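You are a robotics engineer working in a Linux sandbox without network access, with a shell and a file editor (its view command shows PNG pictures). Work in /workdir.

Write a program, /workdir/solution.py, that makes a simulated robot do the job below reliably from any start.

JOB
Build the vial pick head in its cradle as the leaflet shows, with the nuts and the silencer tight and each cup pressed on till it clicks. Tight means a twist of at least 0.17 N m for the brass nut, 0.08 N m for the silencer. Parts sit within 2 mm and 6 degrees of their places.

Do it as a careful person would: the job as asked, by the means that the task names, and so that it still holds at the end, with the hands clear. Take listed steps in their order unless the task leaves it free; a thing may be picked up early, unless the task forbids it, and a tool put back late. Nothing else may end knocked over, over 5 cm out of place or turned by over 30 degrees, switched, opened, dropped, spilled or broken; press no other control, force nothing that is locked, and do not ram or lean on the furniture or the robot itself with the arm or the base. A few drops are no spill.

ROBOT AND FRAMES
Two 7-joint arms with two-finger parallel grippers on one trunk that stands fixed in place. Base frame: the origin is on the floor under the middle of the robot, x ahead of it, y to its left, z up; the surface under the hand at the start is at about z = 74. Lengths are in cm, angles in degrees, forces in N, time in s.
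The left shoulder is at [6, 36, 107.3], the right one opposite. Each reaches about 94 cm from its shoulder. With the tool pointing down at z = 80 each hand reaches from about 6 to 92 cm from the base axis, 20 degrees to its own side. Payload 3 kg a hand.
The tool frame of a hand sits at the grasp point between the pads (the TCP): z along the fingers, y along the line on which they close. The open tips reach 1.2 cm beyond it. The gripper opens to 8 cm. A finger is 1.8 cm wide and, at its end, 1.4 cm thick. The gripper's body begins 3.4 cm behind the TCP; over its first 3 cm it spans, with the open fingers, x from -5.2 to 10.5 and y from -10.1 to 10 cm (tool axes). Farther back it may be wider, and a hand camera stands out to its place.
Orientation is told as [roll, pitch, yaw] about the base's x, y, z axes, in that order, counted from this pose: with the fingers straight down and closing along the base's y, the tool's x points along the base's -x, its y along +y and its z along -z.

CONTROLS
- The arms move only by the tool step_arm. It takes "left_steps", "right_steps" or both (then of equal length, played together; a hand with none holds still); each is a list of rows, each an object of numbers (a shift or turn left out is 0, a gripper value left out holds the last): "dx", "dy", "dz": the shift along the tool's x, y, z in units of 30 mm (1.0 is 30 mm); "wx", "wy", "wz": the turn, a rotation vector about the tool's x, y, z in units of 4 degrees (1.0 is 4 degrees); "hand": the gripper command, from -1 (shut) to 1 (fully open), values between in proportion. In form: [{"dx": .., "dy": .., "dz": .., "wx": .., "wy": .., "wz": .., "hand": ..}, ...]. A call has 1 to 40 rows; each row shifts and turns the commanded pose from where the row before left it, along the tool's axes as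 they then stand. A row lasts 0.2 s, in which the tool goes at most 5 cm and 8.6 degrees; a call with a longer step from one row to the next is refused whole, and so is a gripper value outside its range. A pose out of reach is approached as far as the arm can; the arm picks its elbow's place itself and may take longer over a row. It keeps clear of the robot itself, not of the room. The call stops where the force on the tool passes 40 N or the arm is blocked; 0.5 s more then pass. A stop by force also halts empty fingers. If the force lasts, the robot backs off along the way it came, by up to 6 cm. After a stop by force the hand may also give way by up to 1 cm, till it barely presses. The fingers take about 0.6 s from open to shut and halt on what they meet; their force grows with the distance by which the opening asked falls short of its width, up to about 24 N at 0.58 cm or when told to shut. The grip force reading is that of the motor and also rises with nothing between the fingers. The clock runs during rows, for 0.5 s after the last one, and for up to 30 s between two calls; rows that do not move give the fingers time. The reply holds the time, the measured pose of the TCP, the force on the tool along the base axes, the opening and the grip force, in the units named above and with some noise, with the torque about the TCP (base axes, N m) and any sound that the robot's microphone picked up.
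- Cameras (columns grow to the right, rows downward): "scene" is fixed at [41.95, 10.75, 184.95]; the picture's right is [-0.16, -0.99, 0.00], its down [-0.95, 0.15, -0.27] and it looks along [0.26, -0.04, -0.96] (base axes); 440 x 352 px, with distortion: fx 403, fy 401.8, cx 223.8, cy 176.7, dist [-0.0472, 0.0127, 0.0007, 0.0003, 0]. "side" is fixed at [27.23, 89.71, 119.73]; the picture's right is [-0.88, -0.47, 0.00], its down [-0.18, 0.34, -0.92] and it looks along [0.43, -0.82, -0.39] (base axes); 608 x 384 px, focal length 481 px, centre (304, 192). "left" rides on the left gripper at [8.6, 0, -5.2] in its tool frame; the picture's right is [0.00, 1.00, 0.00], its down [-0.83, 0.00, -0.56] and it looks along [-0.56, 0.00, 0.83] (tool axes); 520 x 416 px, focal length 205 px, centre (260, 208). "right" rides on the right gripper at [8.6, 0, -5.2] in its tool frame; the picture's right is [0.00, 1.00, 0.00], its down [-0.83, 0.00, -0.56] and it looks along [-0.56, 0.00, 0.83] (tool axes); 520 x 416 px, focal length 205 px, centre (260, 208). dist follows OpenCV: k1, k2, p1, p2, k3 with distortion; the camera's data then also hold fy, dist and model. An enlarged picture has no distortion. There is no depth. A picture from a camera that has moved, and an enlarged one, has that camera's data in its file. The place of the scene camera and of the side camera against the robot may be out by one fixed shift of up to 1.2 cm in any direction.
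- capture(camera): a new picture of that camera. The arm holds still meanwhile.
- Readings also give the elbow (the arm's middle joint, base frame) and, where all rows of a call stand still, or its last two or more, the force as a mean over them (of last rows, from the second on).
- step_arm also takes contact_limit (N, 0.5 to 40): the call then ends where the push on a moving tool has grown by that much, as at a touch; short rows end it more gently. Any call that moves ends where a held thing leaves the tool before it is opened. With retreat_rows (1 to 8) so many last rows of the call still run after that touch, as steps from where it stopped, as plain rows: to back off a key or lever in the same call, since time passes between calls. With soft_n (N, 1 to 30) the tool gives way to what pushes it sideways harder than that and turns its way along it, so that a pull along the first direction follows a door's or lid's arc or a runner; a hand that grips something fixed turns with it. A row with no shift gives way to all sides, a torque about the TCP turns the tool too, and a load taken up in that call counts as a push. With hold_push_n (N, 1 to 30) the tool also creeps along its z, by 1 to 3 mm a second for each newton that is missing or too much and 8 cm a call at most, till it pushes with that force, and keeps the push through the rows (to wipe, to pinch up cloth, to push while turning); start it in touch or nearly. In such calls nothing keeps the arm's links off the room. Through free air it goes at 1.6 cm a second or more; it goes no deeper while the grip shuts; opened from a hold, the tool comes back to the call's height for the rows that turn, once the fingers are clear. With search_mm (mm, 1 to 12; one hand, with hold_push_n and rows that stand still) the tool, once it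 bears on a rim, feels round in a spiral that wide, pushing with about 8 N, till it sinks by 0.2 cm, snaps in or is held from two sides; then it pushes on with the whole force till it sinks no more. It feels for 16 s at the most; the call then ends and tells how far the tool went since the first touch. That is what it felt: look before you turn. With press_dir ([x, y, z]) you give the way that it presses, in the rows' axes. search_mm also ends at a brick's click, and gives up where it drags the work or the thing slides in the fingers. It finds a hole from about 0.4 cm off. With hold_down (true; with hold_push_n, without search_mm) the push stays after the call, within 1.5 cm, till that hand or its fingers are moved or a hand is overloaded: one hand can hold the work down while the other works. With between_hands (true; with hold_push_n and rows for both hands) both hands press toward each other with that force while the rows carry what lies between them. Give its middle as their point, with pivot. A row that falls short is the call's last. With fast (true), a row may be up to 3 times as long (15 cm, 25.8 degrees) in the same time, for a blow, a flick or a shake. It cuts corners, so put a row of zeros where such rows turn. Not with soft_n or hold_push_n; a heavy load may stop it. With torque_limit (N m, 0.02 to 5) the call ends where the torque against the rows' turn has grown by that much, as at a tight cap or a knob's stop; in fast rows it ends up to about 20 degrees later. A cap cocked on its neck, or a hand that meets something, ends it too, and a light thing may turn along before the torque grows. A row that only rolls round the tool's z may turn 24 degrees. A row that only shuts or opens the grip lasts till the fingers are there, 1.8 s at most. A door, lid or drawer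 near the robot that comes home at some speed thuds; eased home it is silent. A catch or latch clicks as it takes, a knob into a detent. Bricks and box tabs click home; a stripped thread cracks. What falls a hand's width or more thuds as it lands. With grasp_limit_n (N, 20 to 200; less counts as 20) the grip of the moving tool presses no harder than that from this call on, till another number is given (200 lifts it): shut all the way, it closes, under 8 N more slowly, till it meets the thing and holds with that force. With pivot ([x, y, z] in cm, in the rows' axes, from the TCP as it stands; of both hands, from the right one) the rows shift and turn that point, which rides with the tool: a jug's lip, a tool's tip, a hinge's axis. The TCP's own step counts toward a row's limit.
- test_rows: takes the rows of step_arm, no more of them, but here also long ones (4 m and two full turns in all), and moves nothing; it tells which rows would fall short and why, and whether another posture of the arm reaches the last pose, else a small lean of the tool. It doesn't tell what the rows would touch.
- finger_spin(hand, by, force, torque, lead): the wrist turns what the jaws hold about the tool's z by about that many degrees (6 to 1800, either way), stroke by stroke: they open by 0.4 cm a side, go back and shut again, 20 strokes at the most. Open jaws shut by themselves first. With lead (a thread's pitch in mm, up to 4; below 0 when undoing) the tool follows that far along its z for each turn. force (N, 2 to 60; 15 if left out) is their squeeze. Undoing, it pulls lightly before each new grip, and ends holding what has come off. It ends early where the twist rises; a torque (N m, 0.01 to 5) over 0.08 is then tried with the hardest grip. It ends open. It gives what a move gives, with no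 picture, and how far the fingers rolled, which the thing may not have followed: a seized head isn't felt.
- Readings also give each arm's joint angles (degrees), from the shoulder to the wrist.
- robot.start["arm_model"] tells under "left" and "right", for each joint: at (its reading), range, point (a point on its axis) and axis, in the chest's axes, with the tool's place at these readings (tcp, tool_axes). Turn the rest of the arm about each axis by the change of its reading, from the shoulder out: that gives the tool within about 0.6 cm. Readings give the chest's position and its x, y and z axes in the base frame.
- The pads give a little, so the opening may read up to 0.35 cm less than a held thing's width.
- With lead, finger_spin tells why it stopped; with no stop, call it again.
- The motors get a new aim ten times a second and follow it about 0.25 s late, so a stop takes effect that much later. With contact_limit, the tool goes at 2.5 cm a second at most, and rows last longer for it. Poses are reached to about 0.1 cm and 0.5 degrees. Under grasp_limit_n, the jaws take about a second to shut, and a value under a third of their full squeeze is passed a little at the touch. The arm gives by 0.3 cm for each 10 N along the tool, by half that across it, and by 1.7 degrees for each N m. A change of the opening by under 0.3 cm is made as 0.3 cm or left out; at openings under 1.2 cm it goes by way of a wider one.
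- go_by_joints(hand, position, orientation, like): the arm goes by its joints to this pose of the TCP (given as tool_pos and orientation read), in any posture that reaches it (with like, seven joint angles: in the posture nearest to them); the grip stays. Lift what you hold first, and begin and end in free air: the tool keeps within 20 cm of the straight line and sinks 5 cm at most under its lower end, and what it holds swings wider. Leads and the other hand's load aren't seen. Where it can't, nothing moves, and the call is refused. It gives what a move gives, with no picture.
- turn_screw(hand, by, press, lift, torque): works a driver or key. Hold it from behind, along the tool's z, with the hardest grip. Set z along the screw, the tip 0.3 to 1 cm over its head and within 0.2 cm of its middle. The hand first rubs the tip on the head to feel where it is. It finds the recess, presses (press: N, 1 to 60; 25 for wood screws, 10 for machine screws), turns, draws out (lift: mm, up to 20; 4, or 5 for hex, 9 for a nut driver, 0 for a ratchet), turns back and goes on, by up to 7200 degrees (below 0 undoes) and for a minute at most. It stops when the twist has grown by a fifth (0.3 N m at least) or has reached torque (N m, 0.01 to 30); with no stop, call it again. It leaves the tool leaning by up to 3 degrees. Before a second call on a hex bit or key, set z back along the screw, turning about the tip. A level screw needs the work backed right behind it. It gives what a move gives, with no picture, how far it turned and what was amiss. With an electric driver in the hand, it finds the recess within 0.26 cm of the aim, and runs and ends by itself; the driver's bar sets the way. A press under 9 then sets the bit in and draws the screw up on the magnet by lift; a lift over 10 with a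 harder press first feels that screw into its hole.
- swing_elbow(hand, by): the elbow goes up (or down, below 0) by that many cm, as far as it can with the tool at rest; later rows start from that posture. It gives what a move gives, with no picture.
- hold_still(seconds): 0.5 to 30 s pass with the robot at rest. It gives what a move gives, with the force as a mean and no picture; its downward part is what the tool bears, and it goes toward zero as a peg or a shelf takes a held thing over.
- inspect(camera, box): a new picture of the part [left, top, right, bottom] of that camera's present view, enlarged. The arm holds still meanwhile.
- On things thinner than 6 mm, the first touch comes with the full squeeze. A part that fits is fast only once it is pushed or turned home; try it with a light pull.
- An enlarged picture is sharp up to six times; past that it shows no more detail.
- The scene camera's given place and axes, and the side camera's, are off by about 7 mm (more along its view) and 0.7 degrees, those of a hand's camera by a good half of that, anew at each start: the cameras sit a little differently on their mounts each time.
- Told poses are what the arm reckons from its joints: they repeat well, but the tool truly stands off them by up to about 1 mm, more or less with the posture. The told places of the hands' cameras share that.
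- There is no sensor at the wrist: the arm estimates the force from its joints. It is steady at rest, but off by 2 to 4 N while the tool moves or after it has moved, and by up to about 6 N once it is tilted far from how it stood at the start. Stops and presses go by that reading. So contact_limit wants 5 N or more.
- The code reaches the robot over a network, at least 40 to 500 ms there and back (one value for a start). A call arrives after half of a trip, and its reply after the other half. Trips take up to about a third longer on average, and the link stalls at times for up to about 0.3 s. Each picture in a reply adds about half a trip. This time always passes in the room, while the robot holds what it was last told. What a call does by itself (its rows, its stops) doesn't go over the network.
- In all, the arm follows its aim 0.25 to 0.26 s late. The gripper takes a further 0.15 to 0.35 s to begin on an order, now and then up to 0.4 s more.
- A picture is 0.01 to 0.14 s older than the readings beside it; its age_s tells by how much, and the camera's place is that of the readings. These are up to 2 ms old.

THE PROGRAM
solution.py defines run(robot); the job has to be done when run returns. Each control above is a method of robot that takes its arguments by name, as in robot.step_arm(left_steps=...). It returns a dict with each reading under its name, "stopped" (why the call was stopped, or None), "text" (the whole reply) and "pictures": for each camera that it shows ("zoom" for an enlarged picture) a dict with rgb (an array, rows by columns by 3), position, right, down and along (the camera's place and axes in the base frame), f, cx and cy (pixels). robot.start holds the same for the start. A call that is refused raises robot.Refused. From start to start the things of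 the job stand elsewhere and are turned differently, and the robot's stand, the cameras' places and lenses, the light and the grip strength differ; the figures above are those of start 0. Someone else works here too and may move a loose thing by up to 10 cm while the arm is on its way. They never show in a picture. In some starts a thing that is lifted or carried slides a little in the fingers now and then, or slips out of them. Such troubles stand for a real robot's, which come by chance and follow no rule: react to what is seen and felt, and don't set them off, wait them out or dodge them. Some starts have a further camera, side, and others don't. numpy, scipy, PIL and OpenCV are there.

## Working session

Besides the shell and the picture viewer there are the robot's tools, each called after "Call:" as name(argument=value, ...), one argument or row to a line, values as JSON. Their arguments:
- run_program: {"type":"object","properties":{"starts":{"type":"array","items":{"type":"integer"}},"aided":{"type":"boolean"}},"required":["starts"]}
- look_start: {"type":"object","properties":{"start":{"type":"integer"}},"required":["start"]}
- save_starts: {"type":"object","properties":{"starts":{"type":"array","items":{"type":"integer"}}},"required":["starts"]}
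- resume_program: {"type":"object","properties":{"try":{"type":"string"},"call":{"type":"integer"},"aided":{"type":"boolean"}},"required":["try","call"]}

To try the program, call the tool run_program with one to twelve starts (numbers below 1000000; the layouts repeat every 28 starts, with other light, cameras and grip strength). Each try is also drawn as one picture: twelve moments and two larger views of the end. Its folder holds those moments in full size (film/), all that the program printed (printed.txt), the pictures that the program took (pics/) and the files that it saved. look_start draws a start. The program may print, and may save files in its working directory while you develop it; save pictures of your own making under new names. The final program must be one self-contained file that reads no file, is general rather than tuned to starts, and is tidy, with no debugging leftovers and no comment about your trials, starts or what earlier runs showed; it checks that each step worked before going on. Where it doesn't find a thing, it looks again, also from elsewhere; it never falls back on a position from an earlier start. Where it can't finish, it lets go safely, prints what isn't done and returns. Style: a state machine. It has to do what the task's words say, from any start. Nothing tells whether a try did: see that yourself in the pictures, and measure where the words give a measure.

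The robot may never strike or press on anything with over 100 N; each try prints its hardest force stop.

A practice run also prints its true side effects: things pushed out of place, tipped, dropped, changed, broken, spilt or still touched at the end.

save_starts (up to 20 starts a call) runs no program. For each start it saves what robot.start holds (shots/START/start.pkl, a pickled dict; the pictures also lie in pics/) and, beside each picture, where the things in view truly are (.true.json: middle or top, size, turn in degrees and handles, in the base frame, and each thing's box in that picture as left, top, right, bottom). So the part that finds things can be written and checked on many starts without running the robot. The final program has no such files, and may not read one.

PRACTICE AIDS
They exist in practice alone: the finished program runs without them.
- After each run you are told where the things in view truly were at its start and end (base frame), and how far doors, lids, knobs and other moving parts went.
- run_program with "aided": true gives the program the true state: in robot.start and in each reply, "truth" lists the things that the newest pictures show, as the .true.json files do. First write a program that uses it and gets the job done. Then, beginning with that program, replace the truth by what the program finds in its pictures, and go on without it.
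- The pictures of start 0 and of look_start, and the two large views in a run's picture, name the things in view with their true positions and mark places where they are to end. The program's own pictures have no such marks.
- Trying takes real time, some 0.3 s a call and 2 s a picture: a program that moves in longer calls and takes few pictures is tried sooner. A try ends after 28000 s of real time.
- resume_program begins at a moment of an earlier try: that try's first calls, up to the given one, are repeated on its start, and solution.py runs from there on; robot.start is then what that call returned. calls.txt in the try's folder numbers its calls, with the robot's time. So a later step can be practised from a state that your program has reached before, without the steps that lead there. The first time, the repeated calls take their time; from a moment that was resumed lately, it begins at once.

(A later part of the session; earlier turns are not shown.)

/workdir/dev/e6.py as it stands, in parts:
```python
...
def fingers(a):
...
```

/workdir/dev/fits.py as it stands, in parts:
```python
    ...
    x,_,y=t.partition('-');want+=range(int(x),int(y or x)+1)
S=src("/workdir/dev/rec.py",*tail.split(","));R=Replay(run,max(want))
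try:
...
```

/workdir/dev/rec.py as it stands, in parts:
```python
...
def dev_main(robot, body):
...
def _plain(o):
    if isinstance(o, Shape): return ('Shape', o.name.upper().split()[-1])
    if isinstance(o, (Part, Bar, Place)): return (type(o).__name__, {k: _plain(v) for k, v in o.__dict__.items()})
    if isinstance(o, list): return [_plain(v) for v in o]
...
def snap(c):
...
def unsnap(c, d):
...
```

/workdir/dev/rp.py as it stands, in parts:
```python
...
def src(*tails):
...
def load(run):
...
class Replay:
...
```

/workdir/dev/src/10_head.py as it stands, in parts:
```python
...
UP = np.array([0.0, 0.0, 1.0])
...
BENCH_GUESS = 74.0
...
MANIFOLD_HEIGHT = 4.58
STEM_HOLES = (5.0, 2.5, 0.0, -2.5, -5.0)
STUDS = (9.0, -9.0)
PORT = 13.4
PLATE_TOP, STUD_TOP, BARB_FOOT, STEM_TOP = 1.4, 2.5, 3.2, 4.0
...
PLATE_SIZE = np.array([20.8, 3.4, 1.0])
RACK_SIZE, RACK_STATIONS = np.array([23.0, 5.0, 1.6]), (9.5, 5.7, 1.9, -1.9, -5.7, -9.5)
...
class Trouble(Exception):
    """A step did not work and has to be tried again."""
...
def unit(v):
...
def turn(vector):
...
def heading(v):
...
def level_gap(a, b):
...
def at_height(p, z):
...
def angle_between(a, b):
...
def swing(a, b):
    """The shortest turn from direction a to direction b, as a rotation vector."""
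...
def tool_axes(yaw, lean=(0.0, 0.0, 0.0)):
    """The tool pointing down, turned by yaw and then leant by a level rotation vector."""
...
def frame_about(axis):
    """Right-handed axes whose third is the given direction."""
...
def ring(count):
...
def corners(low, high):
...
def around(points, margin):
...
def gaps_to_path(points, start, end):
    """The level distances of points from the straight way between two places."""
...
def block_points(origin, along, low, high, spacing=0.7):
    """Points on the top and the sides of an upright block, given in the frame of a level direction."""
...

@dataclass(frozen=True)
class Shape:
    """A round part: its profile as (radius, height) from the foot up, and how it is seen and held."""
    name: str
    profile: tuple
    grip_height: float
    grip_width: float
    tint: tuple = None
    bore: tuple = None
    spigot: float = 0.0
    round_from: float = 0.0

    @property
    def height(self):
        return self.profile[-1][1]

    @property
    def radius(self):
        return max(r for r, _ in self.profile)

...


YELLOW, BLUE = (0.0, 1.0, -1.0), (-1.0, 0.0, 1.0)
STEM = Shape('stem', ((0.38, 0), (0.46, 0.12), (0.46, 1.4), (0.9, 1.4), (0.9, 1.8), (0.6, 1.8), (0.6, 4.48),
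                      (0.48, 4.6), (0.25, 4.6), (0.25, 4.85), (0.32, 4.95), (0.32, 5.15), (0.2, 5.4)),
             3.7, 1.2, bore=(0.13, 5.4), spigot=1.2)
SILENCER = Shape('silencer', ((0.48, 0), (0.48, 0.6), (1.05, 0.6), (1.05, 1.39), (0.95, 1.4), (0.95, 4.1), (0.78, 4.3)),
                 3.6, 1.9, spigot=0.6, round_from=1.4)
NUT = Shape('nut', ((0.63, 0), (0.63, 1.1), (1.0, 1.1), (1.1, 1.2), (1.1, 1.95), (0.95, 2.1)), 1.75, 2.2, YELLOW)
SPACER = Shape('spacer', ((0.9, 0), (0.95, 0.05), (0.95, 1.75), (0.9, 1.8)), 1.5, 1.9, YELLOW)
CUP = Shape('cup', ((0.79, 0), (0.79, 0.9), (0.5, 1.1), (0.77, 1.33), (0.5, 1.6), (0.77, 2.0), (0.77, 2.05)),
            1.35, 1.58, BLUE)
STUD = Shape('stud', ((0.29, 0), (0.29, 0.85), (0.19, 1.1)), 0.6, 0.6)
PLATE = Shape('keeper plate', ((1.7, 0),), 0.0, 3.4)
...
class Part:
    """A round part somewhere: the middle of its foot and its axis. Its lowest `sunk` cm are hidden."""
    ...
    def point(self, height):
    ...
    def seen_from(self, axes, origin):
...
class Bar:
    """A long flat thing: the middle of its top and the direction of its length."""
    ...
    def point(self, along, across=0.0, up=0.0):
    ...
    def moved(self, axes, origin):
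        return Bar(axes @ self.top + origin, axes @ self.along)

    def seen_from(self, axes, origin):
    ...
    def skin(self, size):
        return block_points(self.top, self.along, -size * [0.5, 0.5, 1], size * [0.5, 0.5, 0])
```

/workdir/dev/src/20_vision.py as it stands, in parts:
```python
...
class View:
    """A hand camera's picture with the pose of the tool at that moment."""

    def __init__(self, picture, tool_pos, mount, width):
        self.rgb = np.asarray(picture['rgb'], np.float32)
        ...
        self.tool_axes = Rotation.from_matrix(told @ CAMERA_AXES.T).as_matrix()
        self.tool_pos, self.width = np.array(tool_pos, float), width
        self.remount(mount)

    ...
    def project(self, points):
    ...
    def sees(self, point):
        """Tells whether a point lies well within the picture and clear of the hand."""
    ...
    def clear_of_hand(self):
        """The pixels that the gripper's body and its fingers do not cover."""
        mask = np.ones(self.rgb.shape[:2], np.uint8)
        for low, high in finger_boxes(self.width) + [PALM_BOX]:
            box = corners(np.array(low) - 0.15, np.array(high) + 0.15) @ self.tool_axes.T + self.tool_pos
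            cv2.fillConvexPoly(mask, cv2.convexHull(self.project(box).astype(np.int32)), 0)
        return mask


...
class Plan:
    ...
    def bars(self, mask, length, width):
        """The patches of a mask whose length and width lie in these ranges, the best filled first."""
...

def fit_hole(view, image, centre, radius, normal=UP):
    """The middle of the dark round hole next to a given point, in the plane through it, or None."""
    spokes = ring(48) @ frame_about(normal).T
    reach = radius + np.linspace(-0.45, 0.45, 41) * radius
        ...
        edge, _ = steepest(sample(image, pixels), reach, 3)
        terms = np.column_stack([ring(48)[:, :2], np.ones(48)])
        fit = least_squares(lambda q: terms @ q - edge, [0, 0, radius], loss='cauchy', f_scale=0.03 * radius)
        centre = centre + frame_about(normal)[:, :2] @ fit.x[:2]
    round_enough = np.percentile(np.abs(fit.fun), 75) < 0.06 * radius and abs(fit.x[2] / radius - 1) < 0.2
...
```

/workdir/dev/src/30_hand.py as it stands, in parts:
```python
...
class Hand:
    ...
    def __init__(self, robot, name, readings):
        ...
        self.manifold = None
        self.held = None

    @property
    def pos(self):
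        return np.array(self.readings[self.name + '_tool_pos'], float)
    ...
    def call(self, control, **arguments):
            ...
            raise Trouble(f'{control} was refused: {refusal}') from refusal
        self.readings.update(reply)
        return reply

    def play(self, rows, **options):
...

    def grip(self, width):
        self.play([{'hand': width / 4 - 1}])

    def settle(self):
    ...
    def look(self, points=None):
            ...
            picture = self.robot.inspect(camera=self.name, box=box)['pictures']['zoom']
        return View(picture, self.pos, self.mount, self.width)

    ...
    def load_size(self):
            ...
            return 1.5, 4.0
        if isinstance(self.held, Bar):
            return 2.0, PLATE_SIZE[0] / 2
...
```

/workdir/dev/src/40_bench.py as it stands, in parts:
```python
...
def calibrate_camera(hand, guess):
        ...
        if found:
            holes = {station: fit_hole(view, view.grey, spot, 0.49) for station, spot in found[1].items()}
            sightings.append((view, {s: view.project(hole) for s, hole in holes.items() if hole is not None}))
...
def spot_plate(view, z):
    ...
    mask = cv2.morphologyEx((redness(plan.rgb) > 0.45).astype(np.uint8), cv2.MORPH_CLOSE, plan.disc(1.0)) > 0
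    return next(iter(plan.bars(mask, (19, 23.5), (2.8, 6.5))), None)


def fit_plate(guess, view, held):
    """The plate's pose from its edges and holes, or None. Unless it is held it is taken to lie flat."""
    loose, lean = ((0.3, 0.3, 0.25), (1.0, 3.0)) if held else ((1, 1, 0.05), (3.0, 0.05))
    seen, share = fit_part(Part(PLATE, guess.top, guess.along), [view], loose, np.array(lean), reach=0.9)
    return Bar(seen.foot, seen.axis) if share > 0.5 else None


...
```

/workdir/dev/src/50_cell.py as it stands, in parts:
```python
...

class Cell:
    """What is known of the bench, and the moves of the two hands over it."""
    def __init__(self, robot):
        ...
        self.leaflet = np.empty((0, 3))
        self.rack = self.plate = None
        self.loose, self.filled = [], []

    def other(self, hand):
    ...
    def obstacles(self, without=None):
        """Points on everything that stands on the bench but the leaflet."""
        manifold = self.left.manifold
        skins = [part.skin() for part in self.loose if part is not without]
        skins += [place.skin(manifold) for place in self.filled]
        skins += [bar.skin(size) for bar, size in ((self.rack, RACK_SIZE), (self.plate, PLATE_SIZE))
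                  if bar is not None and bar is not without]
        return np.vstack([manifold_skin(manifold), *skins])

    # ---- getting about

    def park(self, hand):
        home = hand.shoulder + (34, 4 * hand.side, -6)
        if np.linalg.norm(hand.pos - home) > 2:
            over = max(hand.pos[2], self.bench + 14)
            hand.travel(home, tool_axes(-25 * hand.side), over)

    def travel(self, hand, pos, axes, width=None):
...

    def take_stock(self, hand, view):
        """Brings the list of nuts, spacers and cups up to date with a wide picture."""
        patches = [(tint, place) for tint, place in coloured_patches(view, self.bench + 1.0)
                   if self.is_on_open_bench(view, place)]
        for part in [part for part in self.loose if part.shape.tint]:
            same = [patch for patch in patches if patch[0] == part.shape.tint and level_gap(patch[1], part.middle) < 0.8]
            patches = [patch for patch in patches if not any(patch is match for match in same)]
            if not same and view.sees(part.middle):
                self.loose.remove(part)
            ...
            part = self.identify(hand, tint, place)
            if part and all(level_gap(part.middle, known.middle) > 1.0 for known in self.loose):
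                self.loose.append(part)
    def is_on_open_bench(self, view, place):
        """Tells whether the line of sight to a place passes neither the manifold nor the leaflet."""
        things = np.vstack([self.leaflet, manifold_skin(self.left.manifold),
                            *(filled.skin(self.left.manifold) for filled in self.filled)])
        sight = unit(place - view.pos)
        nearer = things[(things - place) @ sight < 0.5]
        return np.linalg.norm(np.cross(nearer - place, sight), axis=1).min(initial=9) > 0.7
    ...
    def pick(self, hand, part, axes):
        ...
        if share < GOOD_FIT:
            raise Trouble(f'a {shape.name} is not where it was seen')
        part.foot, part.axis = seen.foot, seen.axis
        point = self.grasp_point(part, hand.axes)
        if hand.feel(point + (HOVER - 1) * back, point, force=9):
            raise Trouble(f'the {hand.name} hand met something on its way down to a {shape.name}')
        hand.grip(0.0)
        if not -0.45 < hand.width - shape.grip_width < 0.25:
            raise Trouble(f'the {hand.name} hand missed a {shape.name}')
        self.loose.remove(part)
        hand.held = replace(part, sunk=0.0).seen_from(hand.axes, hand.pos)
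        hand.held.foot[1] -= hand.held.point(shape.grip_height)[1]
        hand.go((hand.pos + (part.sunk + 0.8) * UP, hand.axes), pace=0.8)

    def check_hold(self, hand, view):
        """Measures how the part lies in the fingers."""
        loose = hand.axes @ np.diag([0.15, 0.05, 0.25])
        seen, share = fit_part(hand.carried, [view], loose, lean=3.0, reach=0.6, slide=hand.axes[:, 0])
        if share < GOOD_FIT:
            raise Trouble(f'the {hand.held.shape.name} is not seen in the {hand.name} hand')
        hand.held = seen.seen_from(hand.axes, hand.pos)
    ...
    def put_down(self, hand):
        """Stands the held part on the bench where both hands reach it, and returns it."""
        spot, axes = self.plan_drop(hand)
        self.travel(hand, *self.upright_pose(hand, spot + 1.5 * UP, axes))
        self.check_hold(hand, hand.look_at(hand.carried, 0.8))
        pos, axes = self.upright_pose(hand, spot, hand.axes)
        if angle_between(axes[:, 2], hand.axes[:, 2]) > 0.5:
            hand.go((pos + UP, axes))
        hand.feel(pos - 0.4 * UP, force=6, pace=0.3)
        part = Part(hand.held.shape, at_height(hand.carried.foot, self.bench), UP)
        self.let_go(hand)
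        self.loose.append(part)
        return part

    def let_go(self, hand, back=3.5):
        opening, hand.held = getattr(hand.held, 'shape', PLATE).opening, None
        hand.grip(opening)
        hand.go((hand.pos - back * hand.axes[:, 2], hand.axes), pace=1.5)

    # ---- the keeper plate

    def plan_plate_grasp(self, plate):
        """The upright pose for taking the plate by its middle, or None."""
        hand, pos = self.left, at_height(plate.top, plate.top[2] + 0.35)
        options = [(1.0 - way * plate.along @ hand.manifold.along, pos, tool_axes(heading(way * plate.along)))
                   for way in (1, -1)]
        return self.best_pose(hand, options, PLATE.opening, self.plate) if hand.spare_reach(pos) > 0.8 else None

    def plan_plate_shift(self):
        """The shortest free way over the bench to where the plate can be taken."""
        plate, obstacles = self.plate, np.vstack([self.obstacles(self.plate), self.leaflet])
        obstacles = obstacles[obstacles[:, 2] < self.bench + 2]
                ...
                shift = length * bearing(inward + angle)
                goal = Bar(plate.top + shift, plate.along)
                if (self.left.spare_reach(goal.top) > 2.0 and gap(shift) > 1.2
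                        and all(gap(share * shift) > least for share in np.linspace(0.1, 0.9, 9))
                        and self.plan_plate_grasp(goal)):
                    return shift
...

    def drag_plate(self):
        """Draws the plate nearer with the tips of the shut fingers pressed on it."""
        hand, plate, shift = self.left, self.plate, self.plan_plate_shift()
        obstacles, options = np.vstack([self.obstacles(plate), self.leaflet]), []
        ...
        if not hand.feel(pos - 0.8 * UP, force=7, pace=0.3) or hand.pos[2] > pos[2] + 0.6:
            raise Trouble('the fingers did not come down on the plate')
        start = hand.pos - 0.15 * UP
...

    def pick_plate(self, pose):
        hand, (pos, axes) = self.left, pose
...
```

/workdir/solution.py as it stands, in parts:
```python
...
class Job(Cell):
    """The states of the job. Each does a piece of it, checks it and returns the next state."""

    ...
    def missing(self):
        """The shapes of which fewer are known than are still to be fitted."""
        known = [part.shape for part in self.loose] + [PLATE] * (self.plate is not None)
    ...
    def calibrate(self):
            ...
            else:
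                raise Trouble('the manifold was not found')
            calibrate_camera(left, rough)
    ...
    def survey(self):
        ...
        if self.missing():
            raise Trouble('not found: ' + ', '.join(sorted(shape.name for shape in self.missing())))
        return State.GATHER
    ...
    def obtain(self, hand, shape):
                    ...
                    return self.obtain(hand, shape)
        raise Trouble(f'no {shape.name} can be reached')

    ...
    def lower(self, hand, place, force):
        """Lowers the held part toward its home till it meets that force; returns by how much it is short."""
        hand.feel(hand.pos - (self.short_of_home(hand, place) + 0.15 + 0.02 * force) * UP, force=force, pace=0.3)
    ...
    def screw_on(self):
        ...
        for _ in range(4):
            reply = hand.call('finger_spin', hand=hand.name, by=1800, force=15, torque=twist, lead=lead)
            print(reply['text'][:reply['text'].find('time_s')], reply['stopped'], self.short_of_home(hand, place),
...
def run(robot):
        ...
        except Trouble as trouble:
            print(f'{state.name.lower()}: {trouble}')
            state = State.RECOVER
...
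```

```bash
cd /workdir/dev && cp -r src /tmp/src_v1 && python3 - <<'E'
def sub(p,*pairs):
    s=open(p).read()
    for a,b in pairs:
        assert s.count(a)==1,(p,a,s.count(a))
        s=s.replace(a,b)
    open(p,'w').write(s)
sub('src/10_head.py',
("""        return Bar(axes @ self.top + origin, axes @ self.along)
""","""        return replace(self, top=axes @ self.top + origin, along=axes @ self.along)
"""),
("""        return block_points(self.top, self.along, -size * [0.5, 0.5, 1], size * [0.5, 0.5, 0])
""","""        return block_points(self.top, self.along, -size * [0.5, 0.5, 1], size * [0.5, 0.5, 0])


class Plate(Bar):
    \"\"\"The keeper plate.\"\"\"
    shape, sunk = PLATE, 0.0

    @property
    def foot(self):
        return self.top - PLATE_SIZE[2] * UP

    def skin(self, size=PLATE_SIZE):
        return super().skin(size)
"""))
sub('src/20_vision.py',
("def __init__(self, picture, tool_pos, mount, width):","def __init__(self, picture, tool_pos, mount, width, load=None):"),
("self.tool_pos, self.width = np.array(tool_pos, float), width","self.tool_pos, self.width, self.load = np.array(tool_pos, float), width, load"),
("""        \"\"\"The pixels that the gripper's body and its fingers do not cover.\"\"\"
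        mask = np.ones(self.rgb.shape[:2], np.uint8)
        for low, high in finger_boxes(self.width) + [PALM_BOX]:
            box = corners(np.array(low) - 0.15, np.array(high) + 0.15) @ self.tool_axes.T + self.tool_pos
            cv2.fillConvexPoly(mask, cv2.convexHull(self.project(box).astype(np.int32)), 0)
        return mask
""","""        \"\"\"The pixels that the gripper's body, its fingers and their load do not cover.\"\"\"
        mask = np.ones(self.rgb.shape[:2], np.uint8)
        boxes = [around(box, 0.15) @ self.tool_axes.T + self.tool_pos for box in finger_boxes(self.width) + [PALM_BOX]]
        for box in boxes + ([around(self.load.skin(), 0.2)] if self.load else []):
            cv2.fillConvexPoly(mask, cv2.convexHull(self.project(box).astype(np.int32)), 0)
        return mask
"""),
("def fit_hole(view, image, centre, radius, normal=UP):","def fit_hole(view, centre, radius):"),
("in the plane through it, or None.\"\"\"\n    spokes = ring(48) @ frame_about(normal).T","in the level plane through it, or None.\"\"\"\n    spokes, image = ring(48), view.grey"),
("np.column_stack([ring(48)[:, :2], np.ones(48)])","spokes + UP"),
("centre + frame_about(normal)[:, :2] @ fit.x[:2]","centre + at_height(fit.x, 0)"))
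sub('src/30_hand.py',
("""        self.held = None

""","""        self.held = None
        self.sounds = ''

"""),
("""        self.readings.update(reply)
""","""        self.readings.update(reply)
        self.sounds += str(reply.get('heard', ''))
"""),
("""    def grip(self, width):
        self.play([{'hand': width / 4 - 1}])
""","""    def feel_for_hole(self):
        \"\"\"Presses the held part down and feels round for its way in.\"\"\"
        self.play([{'dz': 0.0}] * 2, hold_push_n=10, search_mm=4, press_dir=(-self.axes[2]).tolist())

    def grip(self, width):
        self.play([{'hand': width / 4 - 1}])

    def holds(self, shape):
        return shape.least_width < self.width < shape.grip_width + 0.25
"""),
("return View(picture, self.pos, self.mount, self.width)","return View(picture, self.pos, self.mount, self.width, self.held and self.carried)"),
("if isinstance(self.held, Bar):","if self.held.shape is PLATE:"))
sub('src/10_head.py',
("""    round_from: float = 0.0
""","""    round_from: float = 0.0
    give: float = 0.45
"""),
("""    @property
    def opening(self):""","""    @property
    def least_width(self):
        return self.grip_width - self.give

    @property
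    def opening(self):"""),
("1.35, 1.58, BLUE)","1.35, 1.58, BLUE, give=0.9)"))
sub('src/40_bench.py',
("fit_hole(view, view.grey, spot, 0.49)","fit_hole(view, spot, 0.49)"),
("    return next(iter(plan.bars(mask, (19, 23.5), (2.8, 6.5))), None)","    return next((Plate(bar.top, bar.along) for bar in plan.bars(mask, (19, 23.5), (2.8, 6.5))), None)"),
("""def fit_plate(guess, view, held):
    \"\"\"The plate's pose from its edges and holes, or None. Unless it is held it is taken to lie flat.\"\"\"
    loose, lean = ((0.3, 0.3, 0.25), (1.0, 3.0)) if held else ((1, 1, 0.05), (3.0, 0.05))
    seen, share = fit_part(Part(PLATE, guess.top, guess.along), [view], loose, np.array(lean), reach=0.9)
    return Bar(seen.foot, seen.axis) if share > 0.5 else None
""","""def fit_plate(guess, view, loose, lean, reach=0.9):
    \"\"\"The plate's pose from its edges and holes, and the share of them that was found.\"\"\"
    seen, share = fit_part(Part(PLATE, guess.top, guess.along), [view], loose, np.array(lean), reach)
    return Plate(seen.foot, seen.axis), share
"""))
s=open('src/50_cell.py').read()
a=s.index('@dataclass(frozen=True)\nclass Place');b=s.index('class Cell')
s=s[:a]+'''@dataclass(frozen=True)
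class Place:
    """Where a part belongs: its station on the manifold, and its foot's height as it enters and when it is home."""
    shape: Shape
    station: float
    mouth: float
    home: float

    def part(self, manifold):
        foot = manifold.point(self.station, up=self.home)
        if self.shape is PLATE:
            return Plate(foot + PLATE_SIZE[2] * UP, manifold.along)
        return Part(self.shape, foot, UP, max(0.0, -self.home))


'''+s[b:]
open('src/50_cell.py','w').write(s)
sub('src/50_cell.py',
("""        self.rack = self.plate = None
        self.loose, self.filled = [], []
""","""        self.rack = None
        self.loose, self.filled, self.doubtful = [], [], []
"""),
("""        manifold = self.left.manifold
        skins = [part.skin() for part in self.loose if part is not without]
        skins += [place.skin(manifold) for place in self.filled]
        skins += [bar.skin(size) for bar, size in ((self.rack, RACK_SIZE), (self.plate, PLATE_SIZE))
                  if bar is not None and bar is not without]
        return np.vstack([manifold_skin(manifold), *skins])
""","""        skins = [part.skin() for part in self.loose if part is not without]
        return np.vstack([self.assembly(), *skins, *([self.rack.skin(RACK_SIZE)] if self.rack else [])])

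    def assembly(self):
        \"\"\"Points on the manifold and on what has been fitted to it.\"\"\"
        manifold = self.left.manifold
        return np.vstack([manifold_skin(manifold), *(place.part(manifold).skin() for place in self.filled)])

    def lose_track(self, part, message):
        \"\"\"Forgets a part and notes that its place needs another look.\"\"\"
        self.loose.remove(part)
        self.doubtful.append(part.foot)
        raise Trouble(message)
"""),
("""    def take_stock(self, hand, view):
        \"\"\"Brings the list of nuts, spacers and cups up to date with a wide picture.\"\"\"
        patches = [(tint, place) for tint, place in coloured_patches(view, self.bench + 1.0)
                   if self.is_on_open_bench(view, place)]
        for part in [part for part in self.loose if part.shape.tint]:
""","""    def take_stock(self, hand, view, centre, radius):
        \"\"\"Brings the list of nuts, spacers and cups around a place up to date with a wide picture.\"\"\"
        patches = [(tint, place) for tint, place in coloured_patches(view, self.bench + 1.0)
                   if level_gap(place, centre) < radius and self.is_on_open_bench(view, place)]
        for part in [part for part in self.loose if part.shape.tint]:
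"""),
("if not same and view.sees(part.middle):","if not same and level_gap(part.foot, centre) < radius - 1 and view.sees(part.middle):"),
("level_gap(part.middle, known.middle) > 1.0","level_gap(part.foot, known.foot) > 1.0"),
("""        things = np.vstack([self.leaflet, manifold_skin(self.left.manifold),
                            *(filled.skin(self.left.manifold) for filled in self.filled)])
        sight = unit(place - view.pos)
""","""        things, sight = np.vstack([self.leaflet, self.assembly()]), unit(place - view.pos)
"""),
("""            raise Trouble(f'a {shape.name} is not where it was seen')
""","""            self.lose_track(part, f'a {shape.name} is not where it was seen')
"""),
("""            raise Trouble(f'the {hand.name} hand met something on its way down to a {shape.name}')
        hand.grip(0.0)
        if not -0.45 < hand.width - shape.grip_width < 0.25:
            raise Trouble(f'the {hand.name} hand missed a {shape.name}')
        self.loose.remove(part)
        hand.held = replace(part, sunk=0.0).seen_from(hand.axes, hand.pos)
        hand.held.foot[1] -= hand.held.point(shape.grip_height)[1]
        hand.go((hand.pos + (part.sunk + 0.8) * UP, hand.axes), pace=0.8)
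""","""            self.lose_track(part, f'the {hand.name} hand met something on its way down to a {shape.name}')
        self.take_hold(hand, part)
        hand.held = replace(part, sunk=0.0).seen_from(hand.axes, hand.pos)
        hand.held.foot[1] -= hand.held.point(shape.grip_height)[1]
        hand.go((hand.pos + (part.sunk + 0.8) * UP, hand.axes), pace=0.8)

    def take_hold(self, hand, part):
        hand.grip(0.0)
        if not hand.holds(part.shape):
            self.lose_track(part, f'the {hand.name} hand missed a {part.shape.name}')
        self.loose.remove(part)
"""),
("""        loose = hand.axes @ np.diag([0.15, 0.05, 0.25])
        seen, share = fit_part(hand.carried, [view], loose, lean=3.0, reach=0.6, slide=hand.axes[:, 0])
        if share < GOOD_FIT:
""","""        seen, share = fit_part(hand.carried, [view], hand.axes * (0.04, 0.03, 0.1))
        if share < 0.9:
            slid = fit_part(hand.carried, [view], hand.axes * (0.1, 0.03, 0.4), 4.0, 0.8, hand.axes[:, 0])
            seen, share = slid if slid[1] > share + 0.1 else (seen, share)
        print('hold', hand.axes.T @ (seen.foot - hand.carried.foot), round(seen.tilt, 1), round(share, 2))
        if share < GOOD_FIT:
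"""),
("""        self.travel(hand, *self.upright_pose(hand, spot + 1.5 * UP, axes))
        self.check_hold(hand, hand.look_at(hand.carried, 0.8))
        pos, axes = self.upright_pose(hand, spot, hand.axes)
        if angle_between(axes[:, 2], hand.axes[:, 2]) > 0.5:
            hand.go((pos + UP, axes))
        hand.feel(pos - 0.4 * UP, force=6, pace=0.3)
        part = Part(hand.held.shape, at_height(hand.carried.foot, self.bench), UP)
        self.let_go(hand)
        self.loose.append(part)
        return part

    def let_go(self, hand, back=3.5):
        opening, hand.held = getattr(hand.held, 'shape', PLATE).opening, None
        hand.grip(opening)
        hand.go((hand.pos - back * hand.axes[:, 2], hand.axes), pace=1.5)
""","""        self.travel(hand, *self.upright_pose(hand, spot + 2.6 * UP, axes))
        self.take_stock(hand, hand.look(), spot, 6.5)
        if hand.room(*self.upright_pose(hand, spot, axes), hand.held.shape.opening, self.obstacles(), -np.inf) < 0.7 \\
                or gaps_to_path(self.obstacles(), spot, spot).min() < 2.0:
            raise Trouble('the spot for putting down is taken')
        self.check_hold(hand, hand.look_at(hand.carried, 0.8))
        pos, axes = self.upright_pose(hand, spot, hand.axes)
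        hand.go((pos + 0.7 * UP, axes))
        hand.feel(pos - 0.4 * UP, force=6, pace=0.3)
        if hand.carried.foot[2] > self.bench + 0.5:
            raise Trouble(f'the {hand.held.shape.name} did not come down on the bench')
        self.loose.append(Part(hand.held.shape, at_height(hand.carried.foot, self.bench), UP))
        self.let_go(hand)

    def let_go(self, hand):
        opening, hand.held = hand.held.shape.opening, None
        hand.grip(opening)
        hand.go((hand.within_reach(hand.pos - 3.5 * hand.axes[:, 2], hand.axes, 0.0), hand.axes), pace=1.5)
"""),
("Stands the held part on the bench where both hands reach it, and returns it.","Stands the held part on the bench where both hands reach it."),
("""    def plan_plate_grasp(self, plate):
        \"\"\"The upright pose for taking the plate by its middle, or None.\"\"\"
        hand, pos = self.left, at_height(plate.top, plate.top[2] + 0.35)
""","""    def plan_plate_grasp(self, plate, shift=0.0):
        \"\"\"The upright pose for taking the plate by its middle, or None.\"\"\"
        hand, pos = self.left, plate.top + shift + 0.35 * UP
"""),
("PLATE.opening, self.plate) if","PLATE.opening, plate) if"),
("def plan_plate_shift(self):","def plan_plate_shift(self, plate):"),
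("        plate, obstacles = self.plate, np.vstack([self.obstacles(self.plate), self.leaflet])","        obstacles = np.vstack([self.obstacles(plate), self.leaflet])"),
("""                goal = Bar(plate.top + shift, plate.along)
                if (self.left.spare_reach(goal.top) > 2.0""","""                if (self.left.spare_reach(plate.top + shift) > 2.0"""),
("self.plan_plate_grasp(goal)","self.plan_plate_grasp(plate, shift)"),
("def drag_plate(self):","def drag_plate(self, plate):"),
("hand, plate, shift = self.left, self.plate, self.plan_plate_shift()","hand, shift = self.left, self.plan_plate_shift(plate)"),
("raise Trouble('the fingers did not come down on the plate')","self.lose_track(plate, 'the fingers did not come down on the plate')"),
)
s=open('src/50_cell.py').read()
a=s.index('    def pick_plate')
s=s[:a]+'''    def pick_plate(self, plate, pose):
        hand, (pos, axes) = self.left, pose
        self.travel(hand, hand.within_reach(pos + HOVER * UP, axes, 0.3), axes, PLATE.opening)
        hand.settle()
        seen, share = fit_plate(plate, hand.look(plate.skin(PLATE_SIZE * (0.7, 1.4, 1))), (1, 1, 0.05), (3.0, 0.05))
        if share < 0.5:
            self.lose_track(plate, 'the keeper plate is not where it was seen')
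        plate.top, plate.along = seen.top, seen.along * np.sign(-seen.along @ axes[:, 0])
        pos, axes = at_height(plate.top, pos[2]), tool_axes(heading(plate.along))
        hand.go((pos + 2.5 * UP, axes))
        if hand.feel(pos, force=9):
            self.lose_track(plate, 'the left hand met something on its way down to the keeper plate')
        self.take_hold(hand, plate)
        hand.held = Plate(plate.seen_from(hand.axes, hand.pos).top * (1, 0, 1), hand.axes.T @ -at_height(hand.axes[:, 0], 0))
        hand.go((hand.pos + UP, hand.axes), pace=0.5)
'''
open('src/50_cell.py','w').write(s)
E
cat > src/60_job.py <<'E'


# ---------------------------------------------------------------- the job

class State(Enum):
    CALIBRATE = auto()
    SURVEY = auto()
    GATHER = auto()
    RELAY = auto()
    FETCH = auto()
    INSERT = auto()
    FASTEN = auto()
    CONFIRM = auto()
    INSPECT = auto()
    RECOVER = auto()
    GIVE_UP = auto()
    DONE = auto()


# The places in the order of the leaflet.
PLACES = [*(Place(STEM, station, 0.0, -1.4) for station in STEM_HOLES),
          Place(PLATE, 0.0, STEM_TOP, PLATE_TOP - PLATE_SIZE[2]),
          *(Place(NUT, station, STUD_TOP, PLATE_TOP) for station in STUDS),
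          Place(SILENCER, PORT, 0.0, -0.6),
          *(Place(SPACER, station, STEM_TOP, PLATE_TOP) for station in STEM_HOLES),
          *(Place(CUP, station, STEM_TOP, BARB_FOOT) for station in STEM_HOLES)]
THREADS = {NUT: (1.0, 0.25), SILENCER: (0.907, 0.13)}  # pitch in mm, twist to tighten to
LOOKOUTS = ((-3, -27), (-1, 24), (-12, 0), (8, -18), (-10, -38), (8, 10), (-10, 34), (8, 30))  # from the manifold
MOST_TROUBLES = 7


class Job(Cell):
    """The states of the job. Each does a piece of it, checks it and returns the next state."""

    def __init__(self, robot):
        super().__init__(robot)
        self.seated = None  # the part that has been left at the present place, till it is confirmed
        self.troubles = 0

    @property
    def open_places(self):
        return [place for place in PLACES if place not in self.filled]

    @property
    def place(self):
        return self.open_places[0]

    @property
    def fitter(self):
        return self.right if self.place.shape is SILENCER else self.left

    @property
    def holder(self):
        return next((hand for hand in (self.left, self.right) if hand.held), None)

    def missing(self):
        """The shapes of which fewer are known than are still to be fitted."""
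        return set(Counter(place.shape for place in self.open_places) - Counter(part.shape for part in self.loose))

    # ---- getting ready

    def calibrate(self):
        left, right = self.left, self.right
        if left.manifold is None:
            for x, y in ((66, 12), (70, 25), (66, -2), (58, 12), (66, 40), (60, -15)):
                self.travel(left, np.array([x, y, BENCH_GUESS + 23]), tool_axes(0))
                rough = spot_manifold(left)
                if rough:
                    break
            else:
                raise Trouble('the manifold was not found')
            calibrate_camera(left, rough)
            self.bench = left.manifold.top[2] - MANIFOLD_HEIGHT
            self.survey_from(left.manifold.point(-24))
        self.travel(right, right.within_reach(left.manifold.point(PORT, up=20)), tool_axes(25))
        calibrate_camera(right, left.manifold)
        return State.SURVEY

    def survey_from(self, place):
        hand = self.right if place[1] < 0 else self.left
        view = self.overlook(hand, place)
        if not len(self.leaflet):
            self.leaflet = spot_leaflet(view, self.bench, self.left.manifold.top)
        missing = self.missing()
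        if PLATE in missing and (plate := spot_plate(view, self.bench + PLATE_SIZE[2])):
            self.loose.append(plate)
        if missing & {STEM, SILENCER} and (rack := spot_rack(view, self.bench)):
            self.read_rack(hand, rack)
        self.take_stock(hand, view, place, 35)

    def survey(self):
        """Looks where something has changed, and then from more and more places till every part is found."""
        while self.doubtful:
            self.survey_from(self.doubtful.pop())
        for x, y in LOOKOUTS:
            if self.missing():
                self.survey_from(self.left.manifold.top + (x, y, 0))
        if self.missing():
            raise Trouble('not found: ' + ', '.join(sorted(shape.name for shape in self.missing())))
        return State.GATHER

    def gather(self):
        """Takes with the right hand a part that the left one does not reach, the nearest first."""
        far = [part for part in self.loose if part.shape.tint and self.left.spare_reach(part.middle) < 1.0]
        for part in sorted(far, key=lambda part: level_gap(part.foot, self.right.shoulder)):
            axes = self.plan_grasp(self.right, part, 55)
            if axes is not None:
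                self.pick(self.right, part, axes)
                return State.RELAY
        return State.FETCH

    def relay(self):
        self.put_down(self.holder)
        return State.SURVEY

    # ---- the leaflet's steps

    def fetch(self):
        """Takes the next part with the hand that is to fit it, or else so that it can be put where that hand can."""
        hand, shape = self.fitter, self.place.shape
        parts = sorted((part for part in self.loose if part.shape is shape),
                       key=lambda part: level_gap(part.foot, hand.manifold.top))
        if not parts:
            return State.SURVEY
        if shape is PLATE:
            return self.fetch_plate(parts[0])
        for taker, pitch, state in ((hand, 0, State.INSERT), (self.other(hand), 55, State.RELAY), (hand, 55, State.RELAY)):
            for part in parts:
                axes = self.plan_grasp(taker, part, pitch)
                if axes is not None:
                    self.pick(taker, part, axes)
                    return state
        raise Trouble(f'no {shape.name} can be reached')

    def fetch_plate(self, plate):
        pose = self.plan_plate_grasp(plate)
        if pose:
            self.pick_plate(plate, pose)
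            return State.INSERT
        self.drag_plate(plate)
        self.loose.remove(plate)
        self.doubtful.append(plate.foot)
        return State.SURVEY

    def work_axes(self, hand):
        """The tool's axes at the manifold: the fingers close across it."""
        return tool_axes(heading(hand.manifold.along * hand.side))

    def offer(self, hand, place):
        """Brings the held part right over its place."""
        mouth = hand.manifold.point(place.station, up=place.mouth)
        self.travel(hand, *self.upright_pose(hand, mouth + 1.5 * UP, self.work_axes(hand)))
        hand.settle()
        view = hand.look(around(np.vstack([hand.carried.skin(), mouth - UP * (place.shape is NUT)]), 0.9))
        self.check_hold(hand, view)
        if place.shape is NUT:
            stud, share = fit_part(Part(STUD, mouth - STUD.height * UP, UP), [view], (0.2, 0.2, 0.02), reach=0.25)
            seen = stud.point(STUD.height) if share > GOOD_FIT else None
        else:
            seen = fit_hole(view, mouth, STEM.bore[0] if place.mouth else 0.49)
        print('mouth', None if seen is None else seen - mouth)
        mouth = mouth if seen is None else seen
        hand.align(*self.upright_pose(hand, mouth + 0.3 * UP, hand.axes), hand.held.foot)

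    def offer_plate(self, hand, place):
        manifold, axes = hand.manifold, self.work_axes(hand)
        top = manifold.point(0, up=place.mouth + PLATE_SIZE[2])
        self.travel(hand, top + UP - axes @ hand.held.top, axes)
        hand.settle()
        view = hand.look(hand.carried.skin(PLATE_SIZE * (0.7, 1.2, 1)))
        seen, share = fit_plate(hand.carried, view, (0.3, 0.3, 0.25), (1.0, 3.0))
        print('plate', hand.axes.T @ (seen.top - hand.carried.top), seen.along, round(share, 2))
        if share < 0.5:
            raise Trouble('the keeper plate is not seen in the left hand')
        hand.held = seen.seen_from(hand.axes, hand.pos)
        axes = turn(swing(seen.along, manifold.along)) @ hand.axes
        hand.align(top + 0.2 * UP - axes @ hand.held.top, axes, hand.held.top)

    def short_of_home(self, hand, place):
        return hand.carried.foot[2] - hand.manifold.top[2] - place.home

    def lower(self, hand, place, force):
        """Lowers the held part toward its home till it meets that force; returns by how much it is short."""
        hand.feel(hand.pos - (self.short_of_home(hand, place) + 0.1 + 0.03 * force) * UP, force=force, pace=0.3)
        print('short', round(self.short_of_home(hand, place), 2))
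        return self.short_of_home(hand, place)

    def insert(self):
        """Sets the held part into its hole or over its pin, as far as it goes without force."""
        hand, place = self.fitter, self.place
        (self.offer_plate if place.shape is PLATE else self.offer)(hand, place)
        loose_fit = place.shape in (STEM, PLATE, SPACER)
        allowed = 0.3 if loose_fit else place.mouth - place.home - 0.12
        if self.lower(hand, place, 8 if loose_fit else 6) > allowed:
            hand.feel_for_hole()
            if self.lower(hand, place, 6) > allowed:
                raise Trouble(f'the {place.shape.name} does not go in')
        self.seated = hand.carried
        if not loose_fit:
            return State.FASTEN
        self.let_go(hand)
        return State.CONFIRM

    def fasten(self):
        """Screws the part that sits at the place tight, or presses it home."""
        hand, place = self.fitter, self.place
        if place.shape in THREADS:
            self.screw(hand, place)
        else:
            hand.sounds = ''
            if hand.held:
                self.lower(hand, place, 28)
                self.let_go(hand)
            print('heard', hand.sounds)
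            if 'click' not in hand.sounds:
                self.press_top(hand, place)
        return State.CONFIRM

    def screw(self, hand, place):
        shape, (lead, twist) = place.shape, THREADS[place.shape]
        if not hand.held:
            pos = self.seated.point(shape.grip_height)
            self.travel(hand, pos + 3 * UP, self.work_axes(hand), shape.opening)
            if hand.feel(pos):
                raise Trouble(f'the {hand.name} hand met something on its way down to the {shape.name}')
        hand.held, stopped = None, None
        for _ in range(4):
            if not stopped:
                reply = hand.call('finger_spin', hand=hand.name, by=1800, force=15, torque=twist, lead=lead)
                stopped = reply['stopped']
                print('spin', reply['fingers rolled'], stopped, hand.pos, hand.sounds)
        hand.grip(shape.opening)
        hand.go((hand.within_reach(hand.pos + 3.5 * UP, hand.axes, 0.0), hand.axes), pace=1.5)
        if 'twist' not in (stopped or ''):
            raise Trouble(f'the {shape.name} did not come tight')

    def press_top(self, hand, place):
        """Presses on the part's top with the shut fingers."""
        home = place.part(hand.manifold)
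        top = home.top if place.shape is PLATE else at_height(self.seated.foot, home.point(place.shape.height)[2])
        self.travel(hand, top + 2.4 * UP, self.work_axes(hand), 0.0)
        hand.feel(top, force=32, pace=0.3)
        print('pressed', hand.pos - top, hand.readings[hand.name + '_force'], hand.sounds)
        hand.go((hand.pos + 2.5 * UP, hand.axes), width=4.0)

    def measure(self, hand, place):
        """The part at a place as a picture shows it, or None."""
        home = place.part(hand.manifold)
        if place.shape is PLATE:
            view = hand.look(home.skin(PLATE_SIZE * (0.7, 1.2, 1)))
            seen, share = fit_plate(home, view, (0.1, 0.1, 0.3), (0.5, 1.0), 0.0)
        else:
            view = hand.look_at(home, 0.8)
            seen, share = fit_part(home, [view], (0.04, 0.04, 0.15))
            if share < 0.85:
                high = fit_part(home, [view], (0.04, 0.04, 0.6), 2.0, 0.9, hand.axes[:, 0])
                seen, share = high if high[1] > share + 0.1 else (seen, share)
        print('confirm', place.shape.name, place.station, seen.foot - home.foot, round(share, 2))
        return seen if share > (0.35 if place.shape is PLATE else GOOD_FIT) else None

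    def confirm(self):
        """Checks in a picture that the part is home, if need be from more than one side."""
        hand, place = self.fitter, self.place
        home, seen = place.part(hand.manifold), self.measure(hand, place)
        for twist in (0, 60):
            if seen is None:
                axes = turn(UP * twist * hand.side) @ self.work_axes(hand)
                self.travel(hand, hand.within_reach(at_height(home.foot, hand.manifold.top[2] + 8), axes, 0.5), axes, 5.0)
                hand.settle()
                seen = self.measure(hand, place)
        self.seated = seen
        if seen is None:
            self.doubtful.append(home.foot)
            raise Trouble(f'the {place.shape.name} is not at its place')
        if seen.foot[2] - home.foot[2] > 0.18:
            self.count_trouble()
            return State.FASTEN
        self.filled.append(place)
        self.seated, self.troubles = None, 0
        return State.FETCH if self.open_places else State.INSPECT

    def inspect(self):
        self.park(self.left)
        return State.DONE

    # ---- when something has gone wrong

    def count_trouble(self):
        self.troubles += 1
        if self.troubles > MOST_TROUBLES:
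            raise Trouble('too many attempts')

    def back_off(self, hand):
        """Notes whether the hand has lost its part, and lifts it clear."""
        if hand.held and not hand.holds(hand.held.shape):
            hand.held = None
            self.doubtful.append(hand.pos)
        if hand.pos[2] < self.bench + 12:
            if not hand.held:
                hand.grip(min(hand.width + 1.2, 8.0))
            hand.go((hand.within_reach(hand.pos + 3 * UP, hand.axes, 0.0), hand.axes), pace=1.0)

    def recover(self):
        """Gets the hands clear and goes on from what they hold."""
        self.troubles += 1
        if self.troubles > MOST_TROUBLES:
            return State.GIVE_UP
        if self.seated and self.holder:
            self.let_go(self.holder)
        for hand in (self.left, self.right):
            self.back_off(hand)
        if self.right.manifold is None:
            return State.CALIBRATE
        if self.seated:
            return State.CONFIRM
        hand = self.holder
        if hand is None:
            return State.SURVEY
        fits = hand is self.fitter and hand.held.shape is self.place.shape and hand.axes[2, 2] < -0.95
        return State.INSERT if fits else State.RELAY

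    def give_up(self):
        return State.DONE


def run(robot):
    job = Job(robot)
    state = State.CALIBRATE
    while state is not State.DONE:
        try:
            state = getattr(job, state.name.lower())()
        except Trouble as trouble:
            print(f'{state.name.lower()}: {trouble}')
            state = State.RECOVER
E
python3 - <<'E'
s=open('/workdir/dev/rec.py').read()
s=s.replace("(Part, Bar, Place)","(Part, Bar, Place)")
open('/workdir/dev/rec.py','w').write(s)
E
cat > full.py <<'E'
_run = run
def _wrap(name):
    f = getattr(Job, name)
    def g(self):
        if type(REC).__name__ != 'Replay': _pickle.dump(snap(self), open(f'snap_{REC.n + OFFSET}_{name}.pkl', 'wb'))
        globals()['JOB'] = self
        if name in STOP_AT or len(self.filled) >= STOP_FILLED: raise SystemError('stop')
        print(('\n' if name in ('fetch', 'gather') else '') + f'[{REC.n} {self.left.readings["time_s"]:.0f}s {name}]', end=' '); return f(self)
    setattr(Job, name, g)
OFFSET = globals().get('OFFSET', 0); STOP_AT = globals().get('STOP_AT', ()); STOP_FILLED = globals().get('STOP_FILLED', 99)
if 'SNAP' in globals():
    def _first(self):
        unsnap(self, SNAP); return State[FIRST]
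    Job.calibrate = _first
for _s in State:
    _n = _s.name.lower()
    if _n != 'done' and not (_n == 'calibrate' and 'SNAP' in globals()): _wrap(_n)
import builtins as _bi
_log = []
def print(*a, end=' | ', **k):
    _log.append(' '.join(map(str, a)) + end)
    if type(globals().get('REC')).__name__ != 'Replay': open('log.txt', 'a').write(_log[-1])
def run(robot):
    dev_main(robot, _run)
    j = globals().get('JOB'); _bi.print('filled', len(j.filled), ''.join(_log)[-300:])
E
cat > mksnap.py <<'E'
import sys,glob,pickle,zlib,base64,os
f=sorted(glob.glob(f'/workdir/runs/{sys.argv[1]}*/snap_{sys.argv[2]}*.pkl'));assert len(f)==1,f
d=pickle.load(open(f[0],'rb'));print(f[0]);_,n,state=os.path.basename(f[0])[:-4].split('_',2)
open('/workdir/dev/snap.py','w').write("import zlib as _z, base64 as _b\nOFFSET=%s;FIRST=%r\nSNAP=_pickle.loads(_z.decompress(_b.b64decode(%r)))\n"%(n,state.upper(),base64.b64encode(zlib.compress(pickle.dumps(d))).decode()))
E
cd .. && dev/build.sh dev/rec.py dev/full.py && python3 -m pyflakes solution.py 2>&1 | head; cd dev; python3 - <<'E'
from rp import *
S=src('rec.py','full.py');R=Replay('015_start7')
try:S.run(R)
except End as e:print(e,''.join(S._log))
E
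```

```text
1665 solution.py
python3.13: No module named pyflakes
diverged at 79: step_arm vs inspect [0 0s calibrate] [57 88s survey] 
[71 95s gather] [77 112s relay] 
```

Call:
run_program(
  starts=[0,7],
  aided=true,
)

```text
start 0: the program ran to its end; ended at 147 s after 121 calls; force stops 1, the hardest at 40 N; side effects: head cup3 is still touched; picture: runs/018_start0/film.png
truly, at the start (base frame, cm): red keeper plate middle [87.4, 37.2, 74.5], turned -81.0 degrees; cup stem middle [61.9, 47.0, 77.1], turned -61.0 degrees; yellow spacer middle [57.8, 1.9, 74.9], turned -126.0 degrees; cup stem middle [63.8, 43.7, 77.1], turned -61.0 degrees; yellow spacer middle [64.5, -7.2, 74.9], turned -118.0 degrees; cup stem middle [65.7, 40.4, 77.1], turned -61.0 degrees; yellow spacer middle [65.2, -14.7, 74.9], turned -87.0 degrees; cup stem middle [67.5, 37.1, 77.1], turned -61.0 degrees; yellow spacer middle [57.8, -22.2, 74.9], turned -114.0 degrees; cup stem middle [69.4, 33.8, 77.1], turned -61.0 degrees; yellow spacer middle [69.1, -36.1, 74.9], turned -56.0 degrees; silencer middle [60.1, 50.4, 77.1], turned -61.0 degrees; suction cup middle [73.6, -9.7, 75.0], turned -113.0 degrees; suction cup middle [60.4, -10.6, 75.0], turned -126.0 degrees; suction cup middle [76.4, -22.6, 75.0], turned -68.0 degrees; suction cup middle [70.5, -28.1, 75.0], turned -74.0 degrees
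truly, at the end (base frame, cm): red keeper plate middle [87.4, 37.2, 74.5], turned -81.0 degrees; cup stem middle [61.9, 47.0, 77.1], turned -61.0 degrees; yellow spacer middle [57.8, 1.9, 74.9], turned -126.0 degrees; cup stem middle [63.8, 43.7, 77.1], turned -61.0 degrees; yellow spacer middle [64.5, -7.2, 74.9], turned -118.0 degrees; cup stem middle [65.7, 40.4, 77.1], turned -61.0 degrees; yellow spacer middle [65.2, -14.7, 74.9], turned -87.0 degrees; cup stem middle [67.5, 37.1, 77.1], turned -61.0 degrees; yellow spacer middle [57.8, -22.2, 74.9], turned -114.0 degrees; cup stem middle [69.4, 33.8, 77.1], turned -61.0 degrees; yellow spacer middle [63.5, 8.0, 74.9], turned -56.0 degrees; silencer middle [60.1, 50.4, 77.1], turned -61.0 degrees; suction cup middle [73.6, -9.7, 75.0], turned -113.0 degrees; suction cup middle [60.4, -10.6, 75.0], turned -126.0 degrees; suction cup middle [76.4, -22.6, 75.0], turned -68.0 degrees; suction cup middle [67.9, 9.4, 77.6], turned -71.0 degrees
filled 0 p is not seen in the right hand | [117 144s recover] [118 146s relay] hold [-0.01 -0.01  0.07] 0.0 0.45 | relay: the cup is not seen in the right hand | [121 147s recover] [121 147s give_up] calls 121 cpu 18 {'step_arm': (50, 167), 'capture': (12, 13), 'hold_still': (18, 23), 'inspect': (41, 44)} |

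start 7: the program ran to its end; ended at 201 s after 134 calls; force stops 0; side effects: head cup4 is still touched; picture: runs/018_start7/film.png
truly, at the start (base frame, cm): red keeper plate middle [88.5, 35.2, 74.5], turned -94.0 degrees; cup stem middle [61.9, 40.2, 77.1], turned -90.0 degrees; yellow spacer middle [57.4, -1.5, 74.9], turned -122.0 degrees; cup stem middle [61.9, 36.4, 77.1], turned -90.0 degrees; yellow spacer middle [75.7, -14.6, 74.9], turned -113.0 degrees; cup stem middle [61.9, 32.6, 77.1], turned -90.0 degrees; yellow spacer middle [63.3, -21.3, 74.9], turned -94.0 degrees; cup stem middle [62.0, 28.8, 77.1], turned -90.0 degrees; yellow spacer middle [58.9, -19.7, 74.9], turned -80.0 degrees; cup stem middle [62.0, 25.0, 77.1], turned -90.0 degrees; yellow spacer middle [57.8, -24.1, 74.9], turned -66.0 degrees; silencer middle [61.9, 44.0, 77.1], turned -90.0 degrees; suction cup middle [62.0, -13.2, 75.0], turned -64.0 degrees; suction cup middle [65.7, -12.0, 75.0], turned -105.0 degrees; suction cup middle [69.9, -13.3, 75.0], turned -67.0 degrees; suction cup middle [74.5, -24.3, 75.0], turned -69.0 degrees
truly, at the end (base frame, cm): red keeper plate middle [88.5, 35.2, 74.5], turned -94.0 degrees; cup stem middle [61.9, 40.2, 77.1], turned -90.0 degrees; yellow spacer middle [57.4, -1.5, 74.9], turned -122.0 degrees; cup stem middle [61.9, 36.4, 77.1], turned -90.0 degrees; yellow spacer middle [75.7, -14.6, 74.9], turned -113.0 degrees; cup stem middle [61.9, 32.6, 77.1], turned -90.0 degrees; yellow spacer middle [68.0, 6.4, 74.9], turned -94.0 degrees; cup stem middle [62.0, 28.8, 77.1], turned -90.0 degrees; yellow spacer middle [58.9, -19.7, 74.9], turned -80.0 degrees; cup stem middle [62.0, 25.0, 77.1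], turned -90.0 degrees; yellow spacer middle [63.6, 8.0, 74.9], turned -66.0 degrees; silencer middle [61.9, 44.0, 77.1], turned -90.0 degrees; suction cup middle [62.0, -13.2, 75.0], turned -64.0 degrees; suction cup middle [65.7, -12.0, 75.0], turned -105.0 degrees; suction cup middle [69.9, -13.3, 75.0], turned -67.0 degrees; suction cup middle [74.5, -24.3, 75.0], turned -69.0 degrees
filled 0 p is not seen in the right hand | [130 196s recover] [131 199s relay] hold [-0.    0.    0.06] 0.1 0.15 | relay: the cup is not seen in the right hand | [134 200s recover] [134 200s give_up] calls 134 cpu 20 {'step_arm': (59, 205), 'capture': (13, 18), 'hold_still': (19, 27), 'inspect': (43, 59)} |
```

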